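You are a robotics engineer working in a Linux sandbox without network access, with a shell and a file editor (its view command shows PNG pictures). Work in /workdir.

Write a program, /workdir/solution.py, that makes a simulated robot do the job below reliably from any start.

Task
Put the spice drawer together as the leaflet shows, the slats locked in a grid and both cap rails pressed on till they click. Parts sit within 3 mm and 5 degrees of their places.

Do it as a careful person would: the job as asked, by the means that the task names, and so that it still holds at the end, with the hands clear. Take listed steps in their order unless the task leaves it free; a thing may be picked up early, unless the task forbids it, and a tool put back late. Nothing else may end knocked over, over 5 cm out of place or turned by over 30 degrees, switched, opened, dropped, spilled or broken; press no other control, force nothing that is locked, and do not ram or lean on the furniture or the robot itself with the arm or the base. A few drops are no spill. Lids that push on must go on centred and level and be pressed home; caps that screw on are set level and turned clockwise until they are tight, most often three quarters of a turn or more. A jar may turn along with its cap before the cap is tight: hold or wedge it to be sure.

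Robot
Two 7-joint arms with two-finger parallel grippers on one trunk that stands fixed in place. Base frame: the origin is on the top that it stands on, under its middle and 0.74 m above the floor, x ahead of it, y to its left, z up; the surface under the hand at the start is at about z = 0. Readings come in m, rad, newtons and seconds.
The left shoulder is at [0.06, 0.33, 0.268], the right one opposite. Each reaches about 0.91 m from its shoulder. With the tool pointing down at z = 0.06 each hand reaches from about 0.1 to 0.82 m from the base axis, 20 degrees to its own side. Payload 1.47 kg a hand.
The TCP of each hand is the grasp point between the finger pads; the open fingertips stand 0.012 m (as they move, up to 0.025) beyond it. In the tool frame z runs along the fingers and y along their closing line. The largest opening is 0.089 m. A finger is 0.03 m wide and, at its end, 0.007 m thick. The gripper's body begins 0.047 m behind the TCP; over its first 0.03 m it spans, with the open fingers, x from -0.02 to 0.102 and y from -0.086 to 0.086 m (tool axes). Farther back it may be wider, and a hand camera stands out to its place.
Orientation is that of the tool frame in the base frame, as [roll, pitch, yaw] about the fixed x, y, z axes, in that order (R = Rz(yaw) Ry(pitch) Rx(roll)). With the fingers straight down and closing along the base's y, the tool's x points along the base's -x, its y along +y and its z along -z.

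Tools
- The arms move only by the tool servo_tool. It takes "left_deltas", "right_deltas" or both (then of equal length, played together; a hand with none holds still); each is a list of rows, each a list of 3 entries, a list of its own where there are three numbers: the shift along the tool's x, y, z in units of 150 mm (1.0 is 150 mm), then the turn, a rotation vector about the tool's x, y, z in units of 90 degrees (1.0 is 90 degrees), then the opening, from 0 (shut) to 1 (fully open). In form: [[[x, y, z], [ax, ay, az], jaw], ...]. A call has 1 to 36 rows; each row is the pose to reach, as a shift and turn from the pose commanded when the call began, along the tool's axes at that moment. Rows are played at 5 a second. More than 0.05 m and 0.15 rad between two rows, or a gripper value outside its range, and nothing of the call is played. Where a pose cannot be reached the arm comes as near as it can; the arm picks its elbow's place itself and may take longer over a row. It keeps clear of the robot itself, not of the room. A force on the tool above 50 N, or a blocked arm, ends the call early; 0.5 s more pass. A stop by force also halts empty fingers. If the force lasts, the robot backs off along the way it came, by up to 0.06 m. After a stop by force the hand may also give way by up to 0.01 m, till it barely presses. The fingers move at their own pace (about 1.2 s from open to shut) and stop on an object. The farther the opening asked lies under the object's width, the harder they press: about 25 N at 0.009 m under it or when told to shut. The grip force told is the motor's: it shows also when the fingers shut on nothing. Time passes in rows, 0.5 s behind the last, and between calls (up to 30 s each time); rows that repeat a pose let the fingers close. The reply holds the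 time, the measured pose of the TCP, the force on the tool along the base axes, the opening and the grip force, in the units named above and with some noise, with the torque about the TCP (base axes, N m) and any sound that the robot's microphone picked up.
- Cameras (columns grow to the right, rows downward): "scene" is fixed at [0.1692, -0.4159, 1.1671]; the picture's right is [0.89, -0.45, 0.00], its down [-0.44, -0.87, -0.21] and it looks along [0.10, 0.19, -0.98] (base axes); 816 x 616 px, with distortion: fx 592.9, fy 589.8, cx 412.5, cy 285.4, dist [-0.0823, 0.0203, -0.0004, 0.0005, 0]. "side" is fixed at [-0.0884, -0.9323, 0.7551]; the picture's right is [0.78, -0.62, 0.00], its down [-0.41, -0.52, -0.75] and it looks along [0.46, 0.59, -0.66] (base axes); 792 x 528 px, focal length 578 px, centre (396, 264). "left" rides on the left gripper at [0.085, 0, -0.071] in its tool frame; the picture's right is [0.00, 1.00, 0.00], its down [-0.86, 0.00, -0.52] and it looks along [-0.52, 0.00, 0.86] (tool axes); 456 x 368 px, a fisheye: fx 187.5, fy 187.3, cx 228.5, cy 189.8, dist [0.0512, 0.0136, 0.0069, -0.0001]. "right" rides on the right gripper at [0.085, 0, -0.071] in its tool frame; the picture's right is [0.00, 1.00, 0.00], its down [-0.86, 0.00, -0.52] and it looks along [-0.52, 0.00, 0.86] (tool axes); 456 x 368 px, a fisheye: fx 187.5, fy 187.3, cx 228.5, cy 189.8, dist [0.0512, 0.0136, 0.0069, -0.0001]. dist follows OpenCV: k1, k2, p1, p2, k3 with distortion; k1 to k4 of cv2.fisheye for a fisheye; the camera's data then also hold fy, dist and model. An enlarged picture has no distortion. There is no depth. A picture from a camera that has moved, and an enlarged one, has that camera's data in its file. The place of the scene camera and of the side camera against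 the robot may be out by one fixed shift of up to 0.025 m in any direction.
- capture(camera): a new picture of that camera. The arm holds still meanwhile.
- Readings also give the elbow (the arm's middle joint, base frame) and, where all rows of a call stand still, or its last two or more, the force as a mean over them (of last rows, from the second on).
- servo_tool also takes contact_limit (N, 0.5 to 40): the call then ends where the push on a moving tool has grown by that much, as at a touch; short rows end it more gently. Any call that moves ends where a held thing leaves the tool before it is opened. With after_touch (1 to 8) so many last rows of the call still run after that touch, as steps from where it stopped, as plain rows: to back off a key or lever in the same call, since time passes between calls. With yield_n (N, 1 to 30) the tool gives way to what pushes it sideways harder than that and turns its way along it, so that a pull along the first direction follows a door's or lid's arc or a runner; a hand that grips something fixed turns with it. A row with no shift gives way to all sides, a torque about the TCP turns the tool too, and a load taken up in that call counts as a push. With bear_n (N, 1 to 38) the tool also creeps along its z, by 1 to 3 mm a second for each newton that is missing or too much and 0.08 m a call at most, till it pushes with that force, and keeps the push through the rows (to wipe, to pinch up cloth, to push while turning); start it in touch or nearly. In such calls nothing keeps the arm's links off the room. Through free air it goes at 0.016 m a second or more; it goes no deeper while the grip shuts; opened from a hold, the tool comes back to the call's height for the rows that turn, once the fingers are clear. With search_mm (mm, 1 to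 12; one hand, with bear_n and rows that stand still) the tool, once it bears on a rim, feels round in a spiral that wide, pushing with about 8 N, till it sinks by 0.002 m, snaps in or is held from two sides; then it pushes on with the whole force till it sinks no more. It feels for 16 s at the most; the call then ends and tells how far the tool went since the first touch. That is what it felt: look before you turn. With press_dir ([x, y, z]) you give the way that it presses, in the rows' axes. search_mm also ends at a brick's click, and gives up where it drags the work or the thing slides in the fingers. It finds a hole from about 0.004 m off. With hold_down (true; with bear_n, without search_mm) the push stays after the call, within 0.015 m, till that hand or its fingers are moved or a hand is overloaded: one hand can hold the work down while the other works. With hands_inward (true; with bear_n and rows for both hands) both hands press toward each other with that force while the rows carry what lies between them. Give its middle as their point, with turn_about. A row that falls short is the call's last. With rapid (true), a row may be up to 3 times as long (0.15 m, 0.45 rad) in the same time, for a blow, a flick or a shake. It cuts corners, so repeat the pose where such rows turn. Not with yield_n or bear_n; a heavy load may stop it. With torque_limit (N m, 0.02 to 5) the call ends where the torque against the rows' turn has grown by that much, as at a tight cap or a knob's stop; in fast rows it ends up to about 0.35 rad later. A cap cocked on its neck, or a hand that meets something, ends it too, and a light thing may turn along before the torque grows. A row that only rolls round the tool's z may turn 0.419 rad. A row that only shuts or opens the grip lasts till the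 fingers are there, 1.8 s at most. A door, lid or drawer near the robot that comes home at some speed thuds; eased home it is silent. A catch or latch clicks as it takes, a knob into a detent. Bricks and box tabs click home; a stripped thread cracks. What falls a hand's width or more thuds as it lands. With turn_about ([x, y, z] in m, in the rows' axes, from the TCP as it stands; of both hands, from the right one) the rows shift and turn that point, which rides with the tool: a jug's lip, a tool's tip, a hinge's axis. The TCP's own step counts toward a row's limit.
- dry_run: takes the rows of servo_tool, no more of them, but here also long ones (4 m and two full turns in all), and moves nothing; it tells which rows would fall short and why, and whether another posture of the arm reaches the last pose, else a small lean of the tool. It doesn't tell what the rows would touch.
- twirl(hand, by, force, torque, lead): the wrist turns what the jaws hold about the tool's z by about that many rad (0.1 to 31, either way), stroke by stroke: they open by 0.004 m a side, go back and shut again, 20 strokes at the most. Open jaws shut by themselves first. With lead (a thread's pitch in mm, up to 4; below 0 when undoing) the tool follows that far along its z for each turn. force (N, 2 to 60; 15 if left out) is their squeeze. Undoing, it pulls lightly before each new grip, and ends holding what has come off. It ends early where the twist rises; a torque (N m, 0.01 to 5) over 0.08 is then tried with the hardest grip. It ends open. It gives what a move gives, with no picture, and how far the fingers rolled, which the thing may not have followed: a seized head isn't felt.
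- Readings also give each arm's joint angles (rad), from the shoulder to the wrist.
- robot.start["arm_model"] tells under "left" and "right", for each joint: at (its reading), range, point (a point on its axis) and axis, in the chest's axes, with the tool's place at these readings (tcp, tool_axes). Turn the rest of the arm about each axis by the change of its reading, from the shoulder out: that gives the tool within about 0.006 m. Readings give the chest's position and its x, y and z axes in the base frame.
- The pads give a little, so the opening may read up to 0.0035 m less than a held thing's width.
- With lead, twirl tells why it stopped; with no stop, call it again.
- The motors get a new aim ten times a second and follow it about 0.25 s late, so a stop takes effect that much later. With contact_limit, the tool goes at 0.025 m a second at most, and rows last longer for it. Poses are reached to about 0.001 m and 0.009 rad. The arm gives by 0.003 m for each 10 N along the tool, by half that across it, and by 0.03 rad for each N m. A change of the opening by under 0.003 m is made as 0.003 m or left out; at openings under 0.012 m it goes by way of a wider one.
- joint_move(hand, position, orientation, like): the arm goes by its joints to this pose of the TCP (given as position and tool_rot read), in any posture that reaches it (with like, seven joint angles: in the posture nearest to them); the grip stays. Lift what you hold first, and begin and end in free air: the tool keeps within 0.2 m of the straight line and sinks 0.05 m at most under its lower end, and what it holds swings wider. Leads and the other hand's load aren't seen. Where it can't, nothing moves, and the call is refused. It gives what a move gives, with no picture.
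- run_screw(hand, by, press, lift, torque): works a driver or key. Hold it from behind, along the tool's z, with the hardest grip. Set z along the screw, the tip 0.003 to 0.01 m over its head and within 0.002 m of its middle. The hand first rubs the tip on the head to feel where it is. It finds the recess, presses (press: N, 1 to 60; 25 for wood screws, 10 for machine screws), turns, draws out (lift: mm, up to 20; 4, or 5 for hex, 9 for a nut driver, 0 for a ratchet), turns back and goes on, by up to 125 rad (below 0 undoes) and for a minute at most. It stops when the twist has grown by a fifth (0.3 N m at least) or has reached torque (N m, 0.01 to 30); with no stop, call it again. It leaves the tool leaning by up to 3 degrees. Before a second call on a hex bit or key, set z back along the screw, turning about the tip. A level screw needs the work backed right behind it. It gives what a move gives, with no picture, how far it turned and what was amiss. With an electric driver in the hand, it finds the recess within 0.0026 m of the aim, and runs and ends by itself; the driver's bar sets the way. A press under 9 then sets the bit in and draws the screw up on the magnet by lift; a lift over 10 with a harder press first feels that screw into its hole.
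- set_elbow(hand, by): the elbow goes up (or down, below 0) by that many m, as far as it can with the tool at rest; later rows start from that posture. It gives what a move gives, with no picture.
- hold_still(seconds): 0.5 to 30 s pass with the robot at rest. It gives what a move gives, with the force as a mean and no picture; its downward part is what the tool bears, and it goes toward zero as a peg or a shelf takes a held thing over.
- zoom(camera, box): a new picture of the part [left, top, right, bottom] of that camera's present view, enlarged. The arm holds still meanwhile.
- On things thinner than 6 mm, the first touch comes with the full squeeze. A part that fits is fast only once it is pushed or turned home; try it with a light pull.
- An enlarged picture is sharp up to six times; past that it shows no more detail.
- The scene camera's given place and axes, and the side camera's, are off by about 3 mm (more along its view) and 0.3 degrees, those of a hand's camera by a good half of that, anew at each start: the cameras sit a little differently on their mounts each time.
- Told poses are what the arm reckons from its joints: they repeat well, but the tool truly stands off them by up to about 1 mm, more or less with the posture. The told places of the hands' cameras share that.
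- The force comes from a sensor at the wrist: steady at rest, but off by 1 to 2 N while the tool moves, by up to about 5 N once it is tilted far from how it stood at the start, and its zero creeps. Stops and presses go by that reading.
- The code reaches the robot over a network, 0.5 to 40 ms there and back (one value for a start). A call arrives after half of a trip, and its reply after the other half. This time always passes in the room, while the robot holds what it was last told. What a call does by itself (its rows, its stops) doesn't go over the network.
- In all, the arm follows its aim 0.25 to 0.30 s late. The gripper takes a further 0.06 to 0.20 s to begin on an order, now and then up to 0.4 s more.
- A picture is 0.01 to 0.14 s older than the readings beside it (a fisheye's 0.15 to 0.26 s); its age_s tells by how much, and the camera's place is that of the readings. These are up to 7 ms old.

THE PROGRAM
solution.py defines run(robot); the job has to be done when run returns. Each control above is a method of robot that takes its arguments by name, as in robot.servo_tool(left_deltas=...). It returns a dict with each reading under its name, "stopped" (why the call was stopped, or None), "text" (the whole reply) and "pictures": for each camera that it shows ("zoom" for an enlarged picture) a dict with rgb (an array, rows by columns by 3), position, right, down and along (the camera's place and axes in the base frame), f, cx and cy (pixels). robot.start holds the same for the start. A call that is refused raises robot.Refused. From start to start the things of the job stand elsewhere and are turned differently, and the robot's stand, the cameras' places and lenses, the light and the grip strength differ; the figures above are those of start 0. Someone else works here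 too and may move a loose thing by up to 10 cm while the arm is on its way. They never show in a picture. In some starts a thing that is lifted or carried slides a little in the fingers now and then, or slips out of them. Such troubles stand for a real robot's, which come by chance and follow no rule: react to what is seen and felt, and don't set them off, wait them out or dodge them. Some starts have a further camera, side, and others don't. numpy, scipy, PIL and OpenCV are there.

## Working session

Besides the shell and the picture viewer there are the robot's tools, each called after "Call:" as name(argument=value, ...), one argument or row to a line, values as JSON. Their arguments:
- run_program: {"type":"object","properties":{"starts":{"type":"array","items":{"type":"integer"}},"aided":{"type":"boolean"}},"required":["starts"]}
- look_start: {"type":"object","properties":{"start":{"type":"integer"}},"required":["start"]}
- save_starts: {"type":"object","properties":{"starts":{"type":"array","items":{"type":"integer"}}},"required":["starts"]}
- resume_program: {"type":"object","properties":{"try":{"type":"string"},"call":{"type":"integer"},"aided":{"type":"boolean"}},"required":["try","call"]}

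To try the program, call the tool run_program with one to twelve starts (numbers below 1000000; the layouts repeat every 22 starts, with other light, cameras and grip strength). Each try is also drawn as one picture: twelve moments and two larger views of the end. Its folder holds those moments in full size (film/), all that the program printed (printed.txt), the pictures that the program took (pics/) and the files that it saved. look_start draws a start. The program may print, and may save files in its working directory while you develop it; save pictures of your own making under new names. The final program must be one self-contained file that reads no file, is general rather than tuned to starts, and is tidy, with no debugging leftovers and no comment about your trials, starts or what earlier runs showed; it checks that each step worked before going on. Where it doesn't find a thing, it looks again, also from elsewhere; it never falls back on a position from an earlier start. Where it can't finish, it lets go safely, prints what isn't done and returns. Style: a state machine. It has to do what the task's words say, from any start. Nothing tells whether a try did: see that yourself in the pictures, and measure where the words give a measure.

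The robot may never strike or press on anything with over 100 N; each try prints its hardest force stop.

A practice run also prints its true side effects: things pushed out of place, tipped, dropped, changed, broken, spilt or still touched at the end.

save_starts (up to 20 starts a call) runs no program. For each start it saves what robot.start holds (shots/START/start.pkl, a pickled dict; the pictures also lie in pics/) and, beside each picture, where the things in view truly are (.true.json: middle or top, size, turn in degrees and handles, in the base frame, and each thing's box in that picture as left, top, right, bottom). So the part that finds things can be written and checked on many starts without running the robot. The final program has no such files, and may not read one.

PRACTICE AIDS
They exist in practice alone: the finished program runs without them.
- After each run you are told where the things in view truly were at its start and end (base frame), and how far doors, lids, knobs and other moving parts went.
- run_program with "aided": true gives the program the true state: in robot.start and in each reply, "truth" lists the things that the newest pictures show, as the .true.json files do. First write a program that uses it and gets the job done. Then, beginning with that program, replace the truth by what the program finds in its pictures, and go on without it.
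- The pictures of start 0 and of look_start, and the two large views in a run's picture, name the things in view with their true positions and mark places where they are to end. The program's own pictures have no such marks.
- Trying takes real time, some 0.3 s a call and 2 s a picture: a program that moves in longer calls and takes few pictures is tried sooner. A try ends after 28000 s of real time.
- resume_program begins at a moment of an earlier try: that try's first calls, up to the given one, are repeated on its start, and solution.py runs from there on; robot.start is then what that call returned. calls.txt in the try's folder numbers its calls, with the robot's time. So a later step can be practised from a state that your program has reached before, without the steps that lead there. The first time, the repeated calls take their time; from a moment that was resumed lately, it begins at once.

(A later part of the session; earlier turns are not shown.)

```bash
cd /workdir && ls && wc -l src/*.py && cat build.sh && cat src/d_search.py
```

```text
_all.py
aided.py
build.sh
cases.py
collect.py
dev.py
drop.py
drops_1.pkl
drops_2.pkl
ed.py
final_053.py
kin.py
lg.sh
lib.py
log.txt
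mkresume.py
ph.py
pics
res.sh
runs
seq.py
shots
sm.py
solution.py
src
src_bak1
src_bak10
src_bak2
src_bak3
src_bak4
src_bak5
src_bak6
src_bak7
src_bak8
src_bak9
srch.py
start0
stuck.py
t1.py
t10.py
t11.py
t12.py
t13.py
t14.py
t14b.py
t15.py
t16.py
t17.py
t18.py
t19.py
t2.py
t20.py
t21.py
t22.py
t23.py
t24.py
t25.py
t26.py
t27.pkl
t27.py
t28.py
t29.py
t3.py
t30.py
t31.pkl
t31.py
t32.py
t33.py
t34.py
t35.py
t36.py
t37.py
t38.py
t39.py
t4.py
t40.py
t41.pkl
t41.py
t42.py
t43.py
t44.py
t45.py
t46.py
t47.py
t48.py
t5.py
t6.py
t7.py
t8.py
t9.py
tail_dev.py
tail_drop.py
tail_gap.py
tail_probe.py
tail_try.py
v
view.py
   222 src/a_geometry.py
   108 src/b_shapes.py
   237 src/c_vision.py
   290 src/d_search.py
   273 src/e_arm.py
    74 src/f_grasps.py
   867 src/g_job.py
  2071 total
#!/bin/bash
# build.sh [extra files]: concatenates the sources into solution.py
cd /workdir
cat src/*.py "$@" > solution.py


# ---------------------------------------------------------------- finding things

TURN_BINS = 16  # directions of edges that a sketch tells apart
CHANCE = 0.15  # how often a point meets an edge by chance
SHARP = 1.5  # px
CREASE = 0.4  # the weight of an edge between two seen faces, against an outline's
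SUNK = 10.0  # the penalty for a point inside something known
CELL = 0.003  # the grid of the map of heights
IN_SIGHT = 0.2


def in_sight(points, views):
    """Which of the points lie well under one of the cameras."""
    eyes = np.array([view.pose[:2, 3] for view in views])
    return np.linalg.norm(points[..., None, :2] - eyes, axis=-1).min(axis=-1) < IN_SIGHT


class Sketch:
    """The straight edges of a view that neither the known things nor their print account for."""

    def __init__(self, view, known):
        self.view, self.pose = view, view.pose.astype(np.float32)
        starts, ways = view.segments[:, 0], view.segments[:, 1] - view.segments[:, 0]
        probes = starts[:, None] + np.linspace(0.15, 0.85, 4)[:, None] * ways[:, None]
        aside = 2.5 * unit(ways)[:, None, ::-1] * (-1, 1)
        rays = view.rays(np.array([probes - aside, probes, probes + aside])).reshape(-1, 3)
        printed = [thing for thing in known if thing.shape is LEAFLET]
        solid = Solid(view.gripper, *[thing.placed for thing in printed + known])
        faces = solid.first_hit(view.pose[:3, 3], rays)[1].reshape(3, len(starts), 4)
        busy = 3 * (len(view.gripper[1]) + len(printed) * len(LEAFLET.boxes))
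        taken = (faces != faces[1]).any(axis=0) | ((faces[1] >= 0) & (faces[1] < busy))
        self.free = taken.mean(axis=1) < 0.7
        self.remoteness = np.ones((TURN_BINS, *view.image.shape[:2]), np.uint8)
        turns = np.floor(np.arctan2(ways[:, 1], ways[:, 0]) * TURN_BINS / PI - 0.5).astype(int)
        for number, layer in enumerate(self.remoteness):
            chosen = view.segments[self.free & ((number - turns) % TURN_BINS < 2)]
            cv2.polylines(layer, list(np.round(16 * chosen).astype(np.int32)), False, 0, shift=4)
            layer[:] = 4 * np.minimum(cv2.distanceTransform(layer, cv2.DIST_L2, 3), 63)

    def evidence(self, points, tangents, blur):
        """How much speaks for (above 0) or against an edge within blur px of each point."""
        view, turn = self.view, self.pose[:3, :3]
        local = turn.T @ (points - self.pose[:3, 3]).reshape(-1, 3).T
        u, v = local[:2] / np.maximum(local[2], 1e-3)
        column, row = (view.focal * w + float(c + 0.5) for w, c in zip((u, v), view.centre))
        inside = np.nonzero((column > 2) & (column < view.size[0] - 2)
                            & (row > 2) & (row < view.size[1] - 2))[0]
        way = turn.T @ np.broadcast_to(tangents, points.shape).reshape(-1, 3)[inside].T
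        angle = np.arctan2(way[1] - v[inside] * way[2], way[0] - u[inside] * way[2])
        worth = np.exp(-0.5 * (np.arange(256) / 4 / blur) ** 2) - CHANCE
        result = np.zeros(len(u), np.float32)
        cells = (np.floor(angle * TURN_BINS / PI).astype(int) % TURN_BINS,
                 row[inside].astype(int), column[inside].astype(int))
        result[inside] = worth[self.remoteness[cells]]
        return result.reshape(points.shape[:-1])


def lines_in_space(sketches, sloping):
    """The edges that several sketches agree on, best first: (ends, sketch's and segment's number).

    An edge counts for more where the sketches show that it goes on beyond its ends.
    """
    rises = np.arange(-0.45, 0.46, 0.025) if sloping else np.zeros(1)
    height, rise = (grid.ravel() for grid in np.meshgrid(np.arange(0, 0.125, 0.003), rises))
    shares, found = np.linspace(-0.875, 1.875, 12, dtype=np.float32)[:, None], []
    for number, sketch in enumerate(sketches):
        eye, rays = sketch.pose[:3, 3], sketch.view.rays(sketch.view.segments)
        rays = rays / np.maximum(-rays[..., 2:], 1e-3)
        flat = eye + rays * (eye[2] - 0.04)
        lengths = np.linalg.norm(flat[:, 1] - flat[:, 0], axis=1)
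        chosen = np.nonzero(sketch.free & (lengths > (0.04 if sloping else 0.025))
                            & in_sight(flat.mean(axis=1), [other.view for other in sketches]))[0]
        for batch in np.array_split(chosen, 1 + len(chosen) * len(height) // 5000):
            levels = height[:, None] + rise[:, None] * lengths[batch, None, None] * (-0.5, 0.5)
            ends = (eye + rays[batch, None] * (eye[2] - levels[..., None])).astype(np.float32)
            ways = ends[:, :, 1:] - ends[:, :, :1]
            points = ends[:, :, :1] + shares * ways
            scores = sum(other.evidence(points, ways, SHARP)
                         for other in sketches if other is not sketch)
            thirds = scores.reshape(*levels.shape[:2], 3, 4).mean(axis=3)
            before, scores, beyond = np.moveaxis(thirds, 2, 0)
            scores += np.clip(before, 0, scores) + np.clip(beyond, 0, scores)
            scores *= levels.min(axis=2) > -0.003
            for k, score, level, end in zip(batch, scores, levels, ends):
                for _ in range(2):
                    best = np.argmax(score)
                    if score[best] > 0.8:
                        found.append((score[best] * lengths[k], end[best].astype(float), number, k))
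                    score[np.abs(level.mean(axis=1) - level[best].mean()) < 0.012] = 0
    return [entry[1:] for entry in sorted(found, key=lambda entry: -entry[0])]


def distinct(lines):
    """The lines without those that lie along an earlier one."""
    kept = np.zeros((0, 2, 3))
    for ends in lines:
        offsets = ends - kept.mean(axis=1)[:, None]
        aside = np.linalg.norm(np.cross(offsets, unit(kept[:, 1:] - kept[:, :1])), axis=2)
        near = np.linalg.norm(offsets.mean(axis=1), axis=1) < 0.08
        if not (near & (aside.max(axis=1) < 0.002)).any():
            kept = np.concatenate([kept, ends[None]])
    return kept


def slid(poses, span, step):
    """The poses, each slid lengthwise in steps up to a span either way."""
    slides = np.linspace(-span, span, 2 + int(2 * span / step))[:, None, None, None]
    return (poses + slides * poses[:, :, :1] * (0, 0, 0, 1)).reshape(-1, 4, 4)


def look_alikes(shape, pose):
    """The other poses in which a part has the same outline."""
    middle = pose_of(shape.core.mean(axis=0))
    return [pose @ middle @ rolled(roll) @ pose_of(turn=(0, 0, flip)) @ inverse(middle)
            for roll in np.arange(0, 2 * PI, PI / 2 if shape is RAIL else PI)
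            for flip in (0, PI)[:1 + shape.sided]][1:]


def squared(shape, pose):
    """The pose, rolled about the middle of its uppermost side till it lies squarely."""
    top = pose_of(shape.core.mean(axis=0) + np.round(pose[2, :3]) * np.ptp(shape.core, axis=0) / 2)
    return pose @ top @ rolled(-cant(pose)) @ inverse(top)


class Finder:
    """Looks in some views for things beside those that are known.

    They are taken to stand upright, unless they may have fallen from a pose before; that pose
    then decides between look-alikes where the views cannot.
    """

    def __init__(self, views, known, before=None):
        self.views, self.known, self.before, self.fallen = views, [], before, before is not None
        eyes = np.array([view.pose[:2, 3] for view in views])
        self.origin, corner = eyes.min(axis=0) - 2 * IN_SIGHT, eyes.max(axis=0) + 2 * IN_SIGHT
        self.grid, self.relief = [np.arange(*ends, CELL) for ends in zip(self.origin, corner)], 0
        self.take_in(known)
        self.lines = lines_in_space(self.sketches, self.fallen)

    def take_in(self, things):
        """Counts things as known: maps their heights and sketches what is left unexplained."""
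        self.known += things
        self.sketches = [Sketch(view, self.known) for view in self.views]
        solid = Solid(*[(thing.pose, thing.shape.body) for thing in things])
        eye, (xs, ys) = np.array([0, 0, 100.0]), self.grid
        shares = [solid.first_hit(eye, np.column_stack([x + 0 * ys, ys, 0 * ys]) - eye)[0]
                  for x in xs]
        self.relief = np.maximum(eye[2] * (1 - np.array(shares)), self.relief)

    def rough_scores(self, shape, count, poses, blur):
        """For each pose, how well the sketches bear out so many of the shape's edge points, less
        a penalty for those that would lie in something known; a rail may sit astride of it."""
        if len(poses) > 4000:
            return np.concatenate([self.rough_scores(shape, count, half, blur)
                                   for half in np.array_split(poses, 2)])
        index = np.random.default_rng(0).permutation(len(shape.points))[:count]
        own, tangents, outward, poses = (array.astype(np.float32) for array in (
            shape.points[index], shape.tangents[index], shape.outward[index], poses))
        turns, places = poses[:, :3, :3].transpose(0, 2, 1), poses[:, None, :3, 3]
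        inner = np.clip(own, shape.core[0] + CELL, shape.core[1] - CELL) @ turns + places
        cells = (inner[..., :2] - self.origin) / CELL + 0.5
        cells = np.clip(cells, 0, np.array(self.relief.shape) - 1)
        astride = (WALL_TOP - RAIL_FOOT) * MM * (shape is RAIL) * (poses[:, 2, 2:3] > 0.99)
        relief = self.relief[tuple(np.moveaxis(cells.astype(int), 2, 0))]
        sunk = inner[..., 2] + astride < relief - CELL
        scores = -SUNK * sunk.sum(axis=1)
        points, tangents = own @ turns + places, tangents @ turns
        for sketch in self.sketches:
            near = np.nonzero(sketch.view.inside(sketch.view.project(poses[:, :3, 3])[0], -100))[0]
            eyes = np.einsum("nij,nj->ni", turns[near], sketch.pose[:3, 3] - poses[near, :3, 3])
            fronts = sum((eyes[:, None, k] - own[:, k]) * outward[:, k] > 0 for k in range(3))
            facing = np.where(shape.convex[index], fronts == 1, 0) + CREASE * (fronts == 2)
            evidence = sketch.evidence(points[near], tangents[near], blur)
            scores[near] += (evidence * facing).sum(axis=1)
        return scores

    def ranked(self, shape, poses, blur, count):
        """So many of the poses with the best rough score, without those much like a better one."""
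        poses = poses[np.argsort(-self.rough_scores(shape, 40, poses, blur))[:2000]]
        kept, marks = [], np.zeros((0, 2, 3))
        for pose in poses[np.argsort(-self.rough_scores(shape, 200, poses, blur))]:
            mark = apply(pose, shape.core)
            apart = np.linalg.norm(marks - mark, axis=2).max(axis=1)
            if (len(kept) < count and (apart > 2 * blur * MM).all()
                    and (apart < 0.06).sum() < count / 4):
                kept, marks = kept + [pose], np.concatenate([marks, mark[None]])
        return np.array(kept).reshape(-1, 4, 4)

    def climbed(self, shape, poses, blur):
        """The poses after a random climb in their rough score."""
        random, middle = np.random.default_rng(0), pose_of(shape.core.mean(axis=0))
        stride = blur * spread_of((1, 0.4, 0.4), (0.012, 0.004, 0.004))
        for _ in range(5):
            steps = random.normal(size=(24, 6)) * stride * (np.arange(24) > 0)[:, None]
            trials = poses[:, None] @ [middle @ pose_of(step[:3], step[3:]) @ inverse(middle)
                                       for step in steps]
            scores = self.rough_scores(shape, 100, trials.reshape(-1, 4, 4), blur)
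            poses = trials[np.arange(len(poses)), scores.reshape(-1, 24).argmax(axis=1)]
        return poses

    def candidates(self, shape):
        """Poses, the likeliest first, at which a long edge of the shape's core lies on a line."""
        rolls = np.arange(0, 2 * PI, PI / 18) if self.fallen else [shape.roll]
        edges = np.array([pose_of(turn=(0, 0, flip)) @ rolled(roll) @ pose_of((0, -y, -z))
                          for flip in (0, PI)[:1 + shape.sided] for roll in rolls
                          for y in shape.core[:, 1] for z in shape.core[:, 2]])
        section, found = np.unique(shape.corners[:, 1:], axis=0), np.zeros((0, 4, 4))
        lines = [ends for ends, number, k in self.lines if self.sketches[number].free[k]]
        for start, end in distinct(lines[:600]):
            way = unit(end - start)
            spare = np.ptp(shape.core[:, 0]) + 0.01 - np.linalg.norm(end - start)
            poses = (pose_of((start + end) / 2, (0, 0, np.arctan2(way[1], way[0])))
                     @ pose_of(turn=(0, -np.arcsin(way[2]), 0)) @ edges)
            feet = (poses[:, 2, 1:3] @ section.T).min(axis=1) + poses[:, 2, 3]
            if spare > 0 and len(found) < 150000:
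                poses = poses[(feet > -0.006) & (self.fallen | (feet < 0.012))]
                poses = slid(poses, spare / 2, 0.01 if self.fallen else 0.004)
                found = np.concatenate([found, poses])
        found = found[in_sight(found[:, :3, 3], self.views)]
        for blur, count in ((5, 60), (3, 30), (SHARP, 20)) if self.fallen else ():
            found = self.climbed(shape, self.ranked(shape, found, blur, count), blur)
        return self.ranked(shape, found, SHARP, 12)

    def merit(self, shape, fit):
        """How much speaks for a fit; nothing, if the thing would float or stick in another, or if
        the fit is weak and may have borrowed the edges of other things."""
        solid, table = Solid((fit.pose, shape.boxes)), (raised(TABLE.pose, -0.003), TABLE.boxes)
        firm = [thing for thing in self.known if thing.shape not in RACKS.values()]
        gap = solid.gap(solid_of([*self.known, TABLE]))
        if self.fallen:
            novelty, = self.rough_scores(shape, 200, fit.pose[None], SHARP)
            borrowed = fit.support < 0.62 and novelty < 0
        else:
            borrowed = shape in RACKS and fit.clarity < 0.92
        if (not fit.good or fit.seen < 60 or gap > (0.005 if shape in (RAIL, BATTEN) else 0.012)
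                or solid.gap(solid_of(firm, table)) < -0.004 or borrowed):
            return 0
        turned = angle_between(self.before, fit.pose) if self.fallen else 0
        return fit.seen * fit.support ** 4 * np.exp(-0.5 * (gap / 0.006) ** 2 - 0.03 * turned)

    def fit_from(self, shape, pose, shift, turn):
        return Fit(Thing(shape, pose), self.views, self.known, spread_of(shift, turn))

    def best_fit(self, shape, poses):
        """The fit with most merit that starts from one of the poses, or None."""
        fits, turn = [], (0.05, 0.02, 0.01) if self.fallen else (0.015, 0.01, 0.01)
        for pose in poses:
            fit = self.fit_from(shape, pose, 2.5, turn)
            if fit.support > 0.33 and not fit.sure:
                pose, = self.ranked(shape, slid(fit.pose[None], shape.high[0], 0.003), SHARP, 1)
                fit = max(fit, self.fit_from(shape, pose, 2.5, turn), key=lambda f: f.evidence)
            alikes = look_alikes(shape, fit.pose) if fit.support > 0.33 and self.fallen else ()
            rivals = [self.fit_from(shape, pose, 1.5, (0.04, 0.006, 0.006)) for pose in alikes]
            fits += [fit for fit in [fit] + rivals if self.merit(shape, fit)]
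            if any(fit.sure for fit in fits):
                break
        return max(fits, default=None, key=lambda f: (1 + 0.2 * f.sure) * self.merit(shape, f))

    def accept(self, shape, fit):
        """The thing that a fit shows, not in the table, and squared unless the views speak against
        that. They tell little about the lean of a part on edge, whose foot is in its own shadow."""
        if abs(cant(fit.pose)) < 0.3:
            square = self.fit_from(shape, squared(shape, fit.pose), 1.5, (0.001, 0.006, 0.006))
            if square.support > fit.support - BENEFIT * (1 + 2.5 * abs(fit.pose[2, 2])):
                fit = square
        thing = Thing(shape, raised(fit.pose, max(0, -shape.levels(fit.pose)[0])))
        self.take_in([thing])
        return thing

    def find_plain(self, shapes):
        """Those of the shapes that the views show beyond doubt."""
        return [self.accept(shape, fit) for shape in shapes
                if (fit := self.best_fit(shape, self.candidates(shape)[:4])) and fit.sure]

    def find(self, shapes, hints=()):
        """Those of the shapes that the views show, the clearest first; hints are poses to try.

        A shape may pass for a piece of a longer one, so the longer is tried in its place too.
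        """
        fits, rest = {}, list(shapes)
        for shape in sorted(dict.fromkeys(shapes), key=lambda shape: shape.high[0]):
            poses = [*hints, *[fit.pose for fit in fits.values()], *self.candidates(shape)]
            if fit := self.best_fit(shape, poses):
                fits[shape] = fit
        if not fits:
            return []
        shape = rest.pop(rest.index(max(fits, key=lambda shape: fits[shape].clarity)))
        return [self.accept(shape, fits[shape])] + self.find(rest, hints)
```

```bash
cd /workdir && cat src/g_job.py | sed -n 1,440p
```

```text
# ---------------------------------------------------------------- the leaflet and the bench

class Step(NamedTuple):
    """A step of the leaflet. seat is the part's place in the frame's axes, x away from the robot;
    entrance is how high over that place the part first meets what takes it."""
    name: str
    shape: Shape
    seat: np.ndarray
    entrance: float


def step_of(name, shape, place, yaw, meets):
    return Step(name, shape, pose_of(np.array(place) * MM, (0, 0, yaw)), (meets - place[2]) * MM)


STEPS = ([step_of("the back panel", BACK, (PANEL_AT, 0, FLOOR_TOP), PI / 2, WALL_TOP),
          step_of("the front", FRONT, (-PANEL_AT, 0, FLOOR_TOP), -PI / 2, WALL_TOP)]
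         + [step_of(f"the {side} short slat", SHORT, (0, y, FLOOR_TOP), 0, PANEL_TOP)
            for side, y in zip(("right", "middle", "left"), SHORT_AT)]
         + [step_of(f"the {side} long slat", LONG, (x, 0, FLOOR_TOP), PI / 2, WALL_TOP)
            for side, x in zip(("far", "near"), LONG_AT)]
         + [step_of(f"the {side} cap rail", RAIL, (0, y, RAIL_FOOT), 0, WALL_TOP)
            for side, y in (("right", -WALL_AT), ("left", WALL_AT))])
KIT = [LEAFLET, FRONT, BACK, LONG, LONG, RAIL, RAIL, SHORT, SHORT, SHORT, BATTEN, BATTEN]
TOURS = {"left": (0.43, -0.125), "right": (-0.68, -0.125)}  # the range of y that each hand surveys


def core_corners(thing):
    return apply(thing.pose, list(itertools.product(*thing.shape.core.T)))


def ends_of(shape):
    """The two ends of a part's foot, in its axes."""
    return np.array([(x, 0, 0) for x in shape.core[:, 0]])


def flips_of(shape):
    """The turns that leave a part as it was."""
    return [np.eye(4)] + [pose_of(turn=(0, 0, PI))] * (not shape.sided)


def resting_spread(part):
    """The doubt in a resting part's pose: it is mostly level, along the table."""
    upright = np.abs(part.pose[2, :3])
    roll = 0.03 * (abs(cant(part.pose)) > 0.02)
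    return spread_of(2.5 - 1.8 * upright, 0.003 + 0.012 * upright + (roll, 0, 0))


class Bench:
    """What is known of the things on the table, and the moves and looks among them.

    fitted holds the parts that are built in, each with its place in the frame's axes.
    """

    def __init__(self, robot):
        self.arms = [Arm(robot, name) for name in ("left", "right")]
        self.frame, self.fixtures, self.parts, self.fitted = None, [], [], {}

    def things(self, *left_out):
        return [thing for thing in [self.frame] + self.fixtures + self.parts
                if thing and thing not in left_out]

    def room(self, left_out, *more):
        """The solid that hands and their loads keep off: the things, the table, the arms' feet."""
        return solid_of([*self.things(left_out), *more, *[arm.foot for arm in self.arms], TABLE])

    def partner(self, arm):
        return self.arms[arm is self.arms[0]]

    def nearest_arms(self, position):
        return sorted(self.arms, key=lambda arm: np.linalg.norm(position[:2] - arm.shoulder))

    def move(self, arm, goal):
        """Up, across at the least height that is clear, and down to the goal; the way across
        bows outwards where it would pass near the other arm."""
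        partner, height = self.partner(arm), max(arm.aim[2, 3], goal[2, 3])
        start = raised(arm.aim, height - arm.aim[2, 3])
        across = [start] + arm.sweep(start, raised(goal, height - goal[2, 3]))
        bowed = [pose_of((min(0.07, 0.005 * len(across)) * np.sin(share), 0, 0)) @ pose
                 for share, pose in zip(np.linspace(0, PI, len(across)), across)]
        limb, room = solid_of([partner.upper_arm]), self.room(arm.held, partner.hand)
        across = max(across, bowed, key=lambda path: arm.gaps(path, limb).mean())
        widest, best = -np.inf, across
        for rise in np.arange(0, 0.25, 0.02):
            path = [raised(pose, rise) for pose in across]
            gap = arm.gaps(map(arm.drawn_in, path), room).min()
            if gap > widest + MM:
                widest, best = gap, path
            if gap == CLEARANCE:
                break
        arm.go(line(arm.aim, best[0], 0.02) + best + best[-1:] + line(best[-1], goal, 0.025))

    def park(self, arm):
        if distance(arm.aim, arm.home) > 0.01:
            self.move(arm, arm.home)
            arm.straighten()

    def set_upright(self, arm):
        """Takes the other arm away; a tool that leans high in the air is then pointed down."""
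        self.park(self.partner(arm))
        _, yaw, lean = arm.split(arm.aim)
        if np.linalg.norm(lean) > 0.1 and arm.aim[2, 3] > 0.22:
            self.move(arm, hand_pose(arm.aim[:3, 3], yaw))
            arm.straighten()

    def views_from(self, arm, poses, points):
        """Views of some points from the poses, or from as near to them as the arm gets."""
        self.park(self.partner(arm))
        views = []
        for pose in poses:
            try:
                self.move(arm, arm.kept_in_reach(pose))
            except Blocked:
                if np.linalg.norm(arm.load[:3]) > 10 or "force" in arm.stopped:
                    raise
            views.append(arm.look(points))
        return views

    def ring(self, arm, middle, height, radius, count=4):
        """Views of the surroundings of a point from all sides."""
        wrists = np.linspace(0.25, 1.75, count)[::1 if arm.split(arm.aim)[0] < PI else -1] * PI
        poses = [hand_pose((*middle[:2], height + 0.03 * (k % 2)), arm.bearing(middle) + wrist)
                 for k, wrist in enumerate(wrists)]
        points = [(middle[0] + radius * np.cos(turn), middle[1] + radius * np.sin(turn), 0.05)
                  for turn in np.arange(8) * PI / 4]
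        return self.views_from(arm, poses, points)

    def tour(self, height=0.33):
        """Views of the whole table: each hand goes over its half in a zigzag."""
        views = []
        for arm in sorted(self.arms, key=lambda arm: distance(arm.aim, arm.home)):
            self.park(arm)
        for arm in self.arms:
            for k, y in enumerate(np.linspace(*TOURS[arm.name], 7)):
                pose = hand_pose((0.27 + 0.18 * (k % 2), y, height), arm.side * PI / 2)
                points = [(x, y + aside * arm.side, 0.03)
                          for x in (0.12, 0.58) for aside in (-0.24, 0.2)]
                views += self.views_from(arm, [pose], points)
        return views

    def place_frame(self, pose):
        """Sets the frame on the table, facing the robot; the fitted parts go with it."""
        self.frame.pose = pose_of((*pose[:2, 3], 0), (0, 0, heading(pose) + PI * (pose[0, 0] < 0)))
        for part, place in self.fitted.items():
            part.pose = self.frame.pose @ place

    def refit_frame(self, views):
        """Measures the frame anew; tells whether the views show it near its last place."""
        for spread in (spread_of((1.5, 1.5, 0.02), (1e-4, 1e-4, 0.006)),
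                       spread_of((8, 8, 0.02), (1e-4, 1e-4, 0.04))):
            fit = Fit(self.frame, views, self.things(self.frame), spread)
            if fit.support > 0.45:
                self.place_frame(fit.pose)
                return True
        return False

    def add(self, things):
        """Takes in things that were found; a part that stands just over the table is in a rack."""
        for thing in things:
            (self.fixtures if thing.shape is BATTEN else self.parts).append(thing)
            standing = thing.pose[2, 2] > 0.99 and abs(thing.pose[2, 3] - RACK_FOOT * MM) < 0.0025
            if standing and thing.shape in RACKS:
                self.fixtures.append(Thing(RACKS[thing.shape], thing.pose))

    def missing(self):
        shapes = list(KIT)
        for thing in self.things():
            if thing.shape in shapes:
                shapes.remove(thing.shape)
        return shapes

    def look_for(self, shape, views, hints):
        """Finds a part that has got away, and the loose parts whose place it has taken. hints are
        poses at which it may be; the last of them is the one that it had before."""
        doubted = []
        for part in self.parts:
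            if part not in self.fitted and part.shape is not LEAFLET:
                fit = Fit(part, views, self.things(part), spread_of(2, (0.04, 0.01, 0.01)))
                if fit.seen > 200 and not fit.good:
                    doubted.append(part)
        found = Finder(views, self.things(*doubted), hints[-1]).find([shape], hints)
        self.parts += found
        for part in doubted:
            if solid_of([part]).gap(solid_of(found)) < -0.004:
                self.parts.remove(part)
                self.parts += Finder(views, self.things(), part.pose).find_plain([part.shape])
        return found

    def seat_of(self, part, step):
        """A step's seat, the way round that is nearest to the part."""
        return min((self.frame.pose @ step.seat @ flip for flip in flips_of(part.shape)),
                   key=lambda seat: angle_between(seat, part.pose))

    def misfit(self, part, step):
        """How far a part's ends are from their places: along the table, and too high."""
        ends = np.concatenate([ends_of(part.shape) + (0, 0, height) for height in (0.01, 0.03)])
        miss = apply(part.pose, ends) - apply(self.seat_of(part, step), ends)
        return np.array([np.linalg.norm(miss[:, :2], axis=1).max(), miss[:, 2].max()])

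    def measure(self, part, step, views, needed=0.5):
        """Measures a part in or near its seat; tells whether the views show it well enough."""
        others = self.things(part)
        free = Fit(part, views, others, spread_of((1.5, 1.2, 3), (0.01, 0.015, 0.006)))
        seated = Fit(Thing(part.shape, self.seat_of(part, step)), views, others,
                     spread_of((1, 0.8, 0.5), 0.003))
        fit = seated if seated.support > free.support - BENEFIT else free
        if fit.support > needed:
            part.pose = fit.pose
        return fit.support > needed


# ---------------------------------------------------------------- planning for one part

WORKSPACE = np.array([(0.14, -0.72), (0.66, 0.38)])  # where a part may be put down
HOVER = 0.03  # a part's height over its entrance while it is aligned
OFF_MIDDLE = 0.051  # how far from its middle a part may be held while it is fitted
MEETING = np.array([0.34, 0.0, 0.27])  # where one hand passes a part to the other
HANDS_APART = 0.012
RUN_UP = 0.012  # the fingers' way till they meet a part that they push


def swept(pose, boxes, shift):
    """What some boxes take up as they are shifted from a pose."""
    return Solid(*[(pose_of(share * shift) @ pose, boxes) for share in (0.25, 0.5, 0.75, 1)])


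class Planner(Bench):
    """Chooses grasps, pushes, hand-overs and resting places for the part of the present step.

    arm and grasp hold the part or are about to; flip is the way round in which they can bring it
    to its seat, or None; spoilt holds poses of the tool at which a grasp has failed.
    """

    def __init__(self, robot):
        super().__init__(robot)
        self.steps, self.spoilt = list(STEPS), []
        self.arm = self.part = self.grasp = self.flip = None

    @property
    def step(self):
        return self.steps[0]

    def target(self, flip):
        """Where the step's part belongs; a short slat follows the panels' play in their grooves."""
        seat = self.step.seat
        if self.step.shape is SHORT:
            back, front = (place[1, 3] for place in list(self.fitted.values())[:2])
            seat = (pose_of((0, (back + front) / 2, 0)) @ seat
                    @ pose_of(turn=(0, 0, (back - front) / (2 * PANEL_AT * MM))))
        return self.frame.pose @ seat @ flip

    def spares(self):
        """The other loose parts that would do for this step, the nearest to its seat first."""
        loose = [part for part in self.parts if part is not self.part and part not in self.fitted]
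        return sorted((part for part in loose if part.shape is self.step.shape),
                      key=lambda part: distance(part.pose, self.frame.pose @ self.step.seat))

    def seat_flip(self, arm, grasp):
        """The way round in which this grasp can bring the part to its seat, if there is one."""
        if grasp.quarter or abs(grasp.along) > OFF_MIDDLE:
            return None
        room, wrist = self.room(self.part), arm.split(self.part.pose @ grasp.pose)[0]
        flips = [flip for flip in flips_of(self.part.shape)
                 if arm.may_reach(self.target(flip) @ grasp.pose)
                 and grasp.clears(self.target(flip), room)]
        return min(flips, default=None,
                   key=lambda flip: abs(arm.split(self.target(flip) @ grasp.pose)[0] - wrist))

    def room_round(self, pose):
        """The room for taking the part at a pose; one that lies flat but on nothing known is taken
        to lie on its like."""
        shape, room = self.part.shape, self.room(self.part, BEYOND)
        if abs(pose[2, 1]) < 0.98 or Solid((pose, shape.boxes)).gap(room) < 0.004:
            return room
        beneath = raised(pose, -np.ptp(shape.levels(pose)) - MM)
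        return self.room(self.part, BEYOND, Obstacle(beneath, shape.boxes))

    def options(self, pose):
        """The arms and grasps that may take the part at a pose, the best first. Those from its top
        that miss its seat come later, those that bring a joint near its stop last."""
        room, grasps, ranking, rated = self.room_round(pose), [], [], []
        for quarter, slant in itertools.product(range(4), SLANTS):
            steep = (pose @ rolled(quarter * PI / 2 + slant))[2, 2]
            for grasp in grasps_of(self.part.shape, quarter, slant) if steep > 0.5 else ():
                tool = pose @ grasp.pose
                cost = grasp.cost + 6 * (1 - steep) + 2 * (quarter > 0) + 0.3 * (tool[0, 0] < 0)
                arms = self.nearest_arms(apply(tool, (0, 0, -WRIST_OFFSET[1])))
                ranking += [(cost + 3 * rank, len(grasps), arm) for rank, arm in enumerate(arms)]
                grasps.append(grasp)
        clear = cache(lambda number: grasps[number].clears(pose, room))
        for order, (cost, number, arm) in enumerate(sorted(ranking)):
            while rated and rated[0][0] <= cost:
                yield heappop(rated)[2:]
            grasp, tool = grasps[number], pose @ grasps[number].pose
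            if (all(distance(tool, old) > 0.015 for old in self.spoilt)
                    and arm.may_reach(tool, 0.13) and clear(number)):
                detour = not grasp.quarter and self.seat_flip(arm, grasp.lifted) is None
                handicap = 4 * detour + 50 * (not arm.at_ease(tool))
                heappush(rated, (cost + handicap, order, arm, grasp))
        yield from (entry[2:] for entry in sorted(rated))

    def plan(self):
        """Chooses the arm and the grasp for the part as it lies; tells whether there are any."""
        for arm, grasp in itertools.islice(self.options(self.part.pose), 40):
            tool, flip = self.part.pose @ grasp.pose, self.seat_flip(arm, grasp.lifted)
            seat = [] if flip is None else [raised(self.target(flip) @ grasp.lifted.pose, height)
                                            for height in (self.step.entrance + HOVER, 0)]
            self.park(self.partner(arm))
            if arm.can_reach([backed(tool, STAND_OFF), tool] + seat):
                self.arm, self.grasp, self.flip = arm, grasp, flip
                return True
        return False

    def pokes(self, way):
        """Poses of the shut fingers a little behind the part's end, to push it a level way."""
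        part, yaw = self.part, np.arctan2(way[1], way[0])
        end = -np.sign(way @ part.pose[:3, 0]) * part.shape.high[0]
        for roll, lean, share, aside, turn in itertools.product(
                (0, 0.25, -0.25, 0.45, -0.45), (0, 0.25, 0.45), (0.5, 0.2, 0.8),
                (0, 0.011, -0.011), (PI / 2, -PI / 2)):
            spot = apply(part.pose, part.shape.core.mean(axis=0) * (0, 1, 2 * share) + (end, 0, 0))
            spot[2] = max(spot[2] - 0.008, 0.0045 + 0.007 * lean + 0.0155 * abs(roll))
            yield (pose_of(spot, (0, 0, yaw))
                   @ pose_of((-0.02 - 0.02 * lean, aside, 0), (roll, 0, 0))
                   @ pose_of(turn=(0, lean, 0)) @ hand_pose((0, 0, tip_reach(0)), turn))

    def drags(self, way):
        """Poses of the shut fingers just over a part that lies flat, to draw it a level way."""
        part, yaw = self.part, np.arctan2(way[1], way[0])
        low, high = part.shape.levels(part.pose)
        ahead = way * np.ptp(apply(part.pose, part.shape.corners) @ way) / 4
        length = part.pose[:3, 0]
        for aside, along, turn in itertools.product(
                (0, 0.011, -0.011), sorted(np.arange(-5, 6) * 0.03, key=abs), range(4)):
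            offset = ahead + along * length + aside * np.cross(way, (0, 0, 1))
            x, y, _ = part.middle + offset
            if high - low < 0.025 and abs(offset @ length) < part.shape.high[0] - 0.02:
                yield hand_pose((x, y, high + tip_reach(0) + 2.5 * MM), yaw + turn * PI / 2)

    def pushes(self):
        """The ways to push the part lengthwise or to drag it, first those that lead to where it can
        be gripped. Each is an arm, the fingers' first pose, their shift and if it is a drag."""
        part, room, whole = self.part, self.room(self.part, BEYOND), self.room(None, BEYOND)
        snug, hand, stirs = min(Solid(part.placed).gap(room), 0) - 2 * MM, hand_boxes(0), []
        for length, side in itertools.product((0.04, 0.055, 0.07, 0.085, 0.12, 0.16), (0, 2, 1, 3)):
            way = pose_of(turn=(0, 0, heading(part.pose) + side * PI / 2))[:3, 0]
            if swept(part.pose, part.shape.boxes, length * way).gap(room) < snug:
                continue
            stroke = ((length if length < 0.1 else 0.03) + RUN_UP) * way
            starts = ([(tips, False) for tips in self.pokes(way) if side % 2 == 0]
                      + [(tips, True) for tips in self.drags(way)])
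            pushes = [(arm, tips, pose_of(stroke), drag) for tips, drag in starts
                      if Solid((tips, hand), (backed(tips, 0.03), hand)).gap(whole) > 1.5 * MM
                      and swept(tips, hand, stroke).gap(room) > 1.5 * MM
                      for arm in self.nearest_arms(part.middle) if arm.may_reach(tips)]
            if pushes and any(self.options(pose_of(0.9 * length * way) @ part.pose)):
                yield from pushes[:8]
            else:
                stirs += pushes[:8]
        yield from stirs

    def free_place(self, near):
        """The tool's pose over the nearest place on the table with room for its load and itself."""
        arm, shape, widest, best = self.arm, self.part.shape, 0, self.arm.aim
        others = solid_of(self.things(self.part) + [each.foot for each in self.arms])
        depth, yaw = shape.levels(HAND_DOWN @ arm.hold)[0], arm.split(arm.aim)[1]
        spots = np.array(list(itertools.product(*[np.arange(*ends, 0.015) for ends in WORKSPACE.T],
                                                np.arange(-2, 3) * PI / 4)))
        remoteness = np.linalg.norm(spots * (1, 1, 0.1) - (*near, 0), axis=1)
        for x, y, turn in spots[np.argsort(remoteness)]:
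            tool = hand_pose((x, y, -depth), yaw + turn)
            ends, above = apply(tool @ arm.hold, ends_of(shape))[:, :2], raised(tool, 0.15)
            if ((ends == np.clip(ends, *WORKSPACE)).all() and arm.may_reach(tool, 0.5)
                    and distance(above, arm.kept_in_reach(above)) < MM):
                descent = [raised(tool, height) for height in np.arange(0, 0.3, 0.04)]
                gap = arm.gaps([tool], others)[0]
                gap = arm.gaps(descent, others).min() if gap > widest else gap
                if gap > widest:
                    widest, best = gap, raised(tool, 0.05)
                if gap == CLEARANCE:
                    break
        return best

    def meetings(self):
        """The ways to pass the held part on, a right angle nearer to its top: each is the pose of
        the hand that gives, the other hand's grasp and the way round to the seat."""
        giver, taker, ways = self.arm, self.partner(self.arm), {}
        grasps = [grasp for quarter in ((0,) if self.grasp.quarter % 2 else (1, 3))
                  for grasp in grasps_of(self.part.shape, quarter)]
        for grasp, yaw in itertools.product(sorted(grasps, key=lambda grasp: grasp.cost), (PI, 0)):
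            offered = rolled(-giver.side * PI / 4) @ hand_pose((0, 0, 0), yaw)
            taken, kind = offered @ giver.hold @ grasp.pose, (grasp.quarter, grasp.pose[0, 0] > 0)
            hands = [Solid((pose, hand_boxes(width)), (pose, finger_boxes(width + 0.024)))
                     for pose, width in ((offered, giver.width), (taken, grasp.width))]
            if kind not in ways and taken[2, 2] < -0.5 and hands[0].gap(hands[1]) > HANDS_APART:
                flip = self.seat_flip(taker, grasp)
                if grasp.quarter or flip is not None:
                    ways[kind] = pose_of(-taken[:3, 3] / 2) @ offered, grasp, flip
        for turn, (offered, grasp, flip) in itertools.product((0, 0.5, -0.5, 1, -1), ways.values()):
            offered = pose_of(MEETING, (0, 0, turn)) @ offered
            if giver.may_reach(offered) and taker.may_reach(offered @ giver.hold @ grasp.pose):
                yield offered, grasp, flip

    def hover(self, inwards=0.0):
        """The tool's pose that holds the part over its seat, or drawn in by a share from there."""
        target = self.target(self.flip)
        shift = inwards * (self.frame.pose - target)[:2, 3]
        return pose_of((*shift, self.step.entrance + HOVER)) @ target @ inverse(self.arm.hold)


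# ---------------------------------------------------------------- the state machine

VISITS = 12  # how often one step may enter the same state
NUDGES = ((0, 0), (0.8, 0), (0, 1.3), (0, -1.3))  # mm along and across, for each try at a seat
SEATED = np.array([0.004, 0.003])  # the largest misfit, as measured, of a part in its seat


class State(Enum):
    SURVEY = auto()
    CALIBRATE = auto()
    IDENTIFY = auto()
    CHOOSE = auto()
    LOCATE = auto()
    SEARCH = auto()
    DISLODGE = auto()
    PICK = auto()
    RESTAGE = auto()
    HAND_OVER = auto()
    ALIGN = auto()
    INSERT = auto()
    PRESS = auto()
    VERIFY = auto()
    RECOVER = auto()
    INSPECT = auto()
    FINISH = auto()


class Job(Planner):
```

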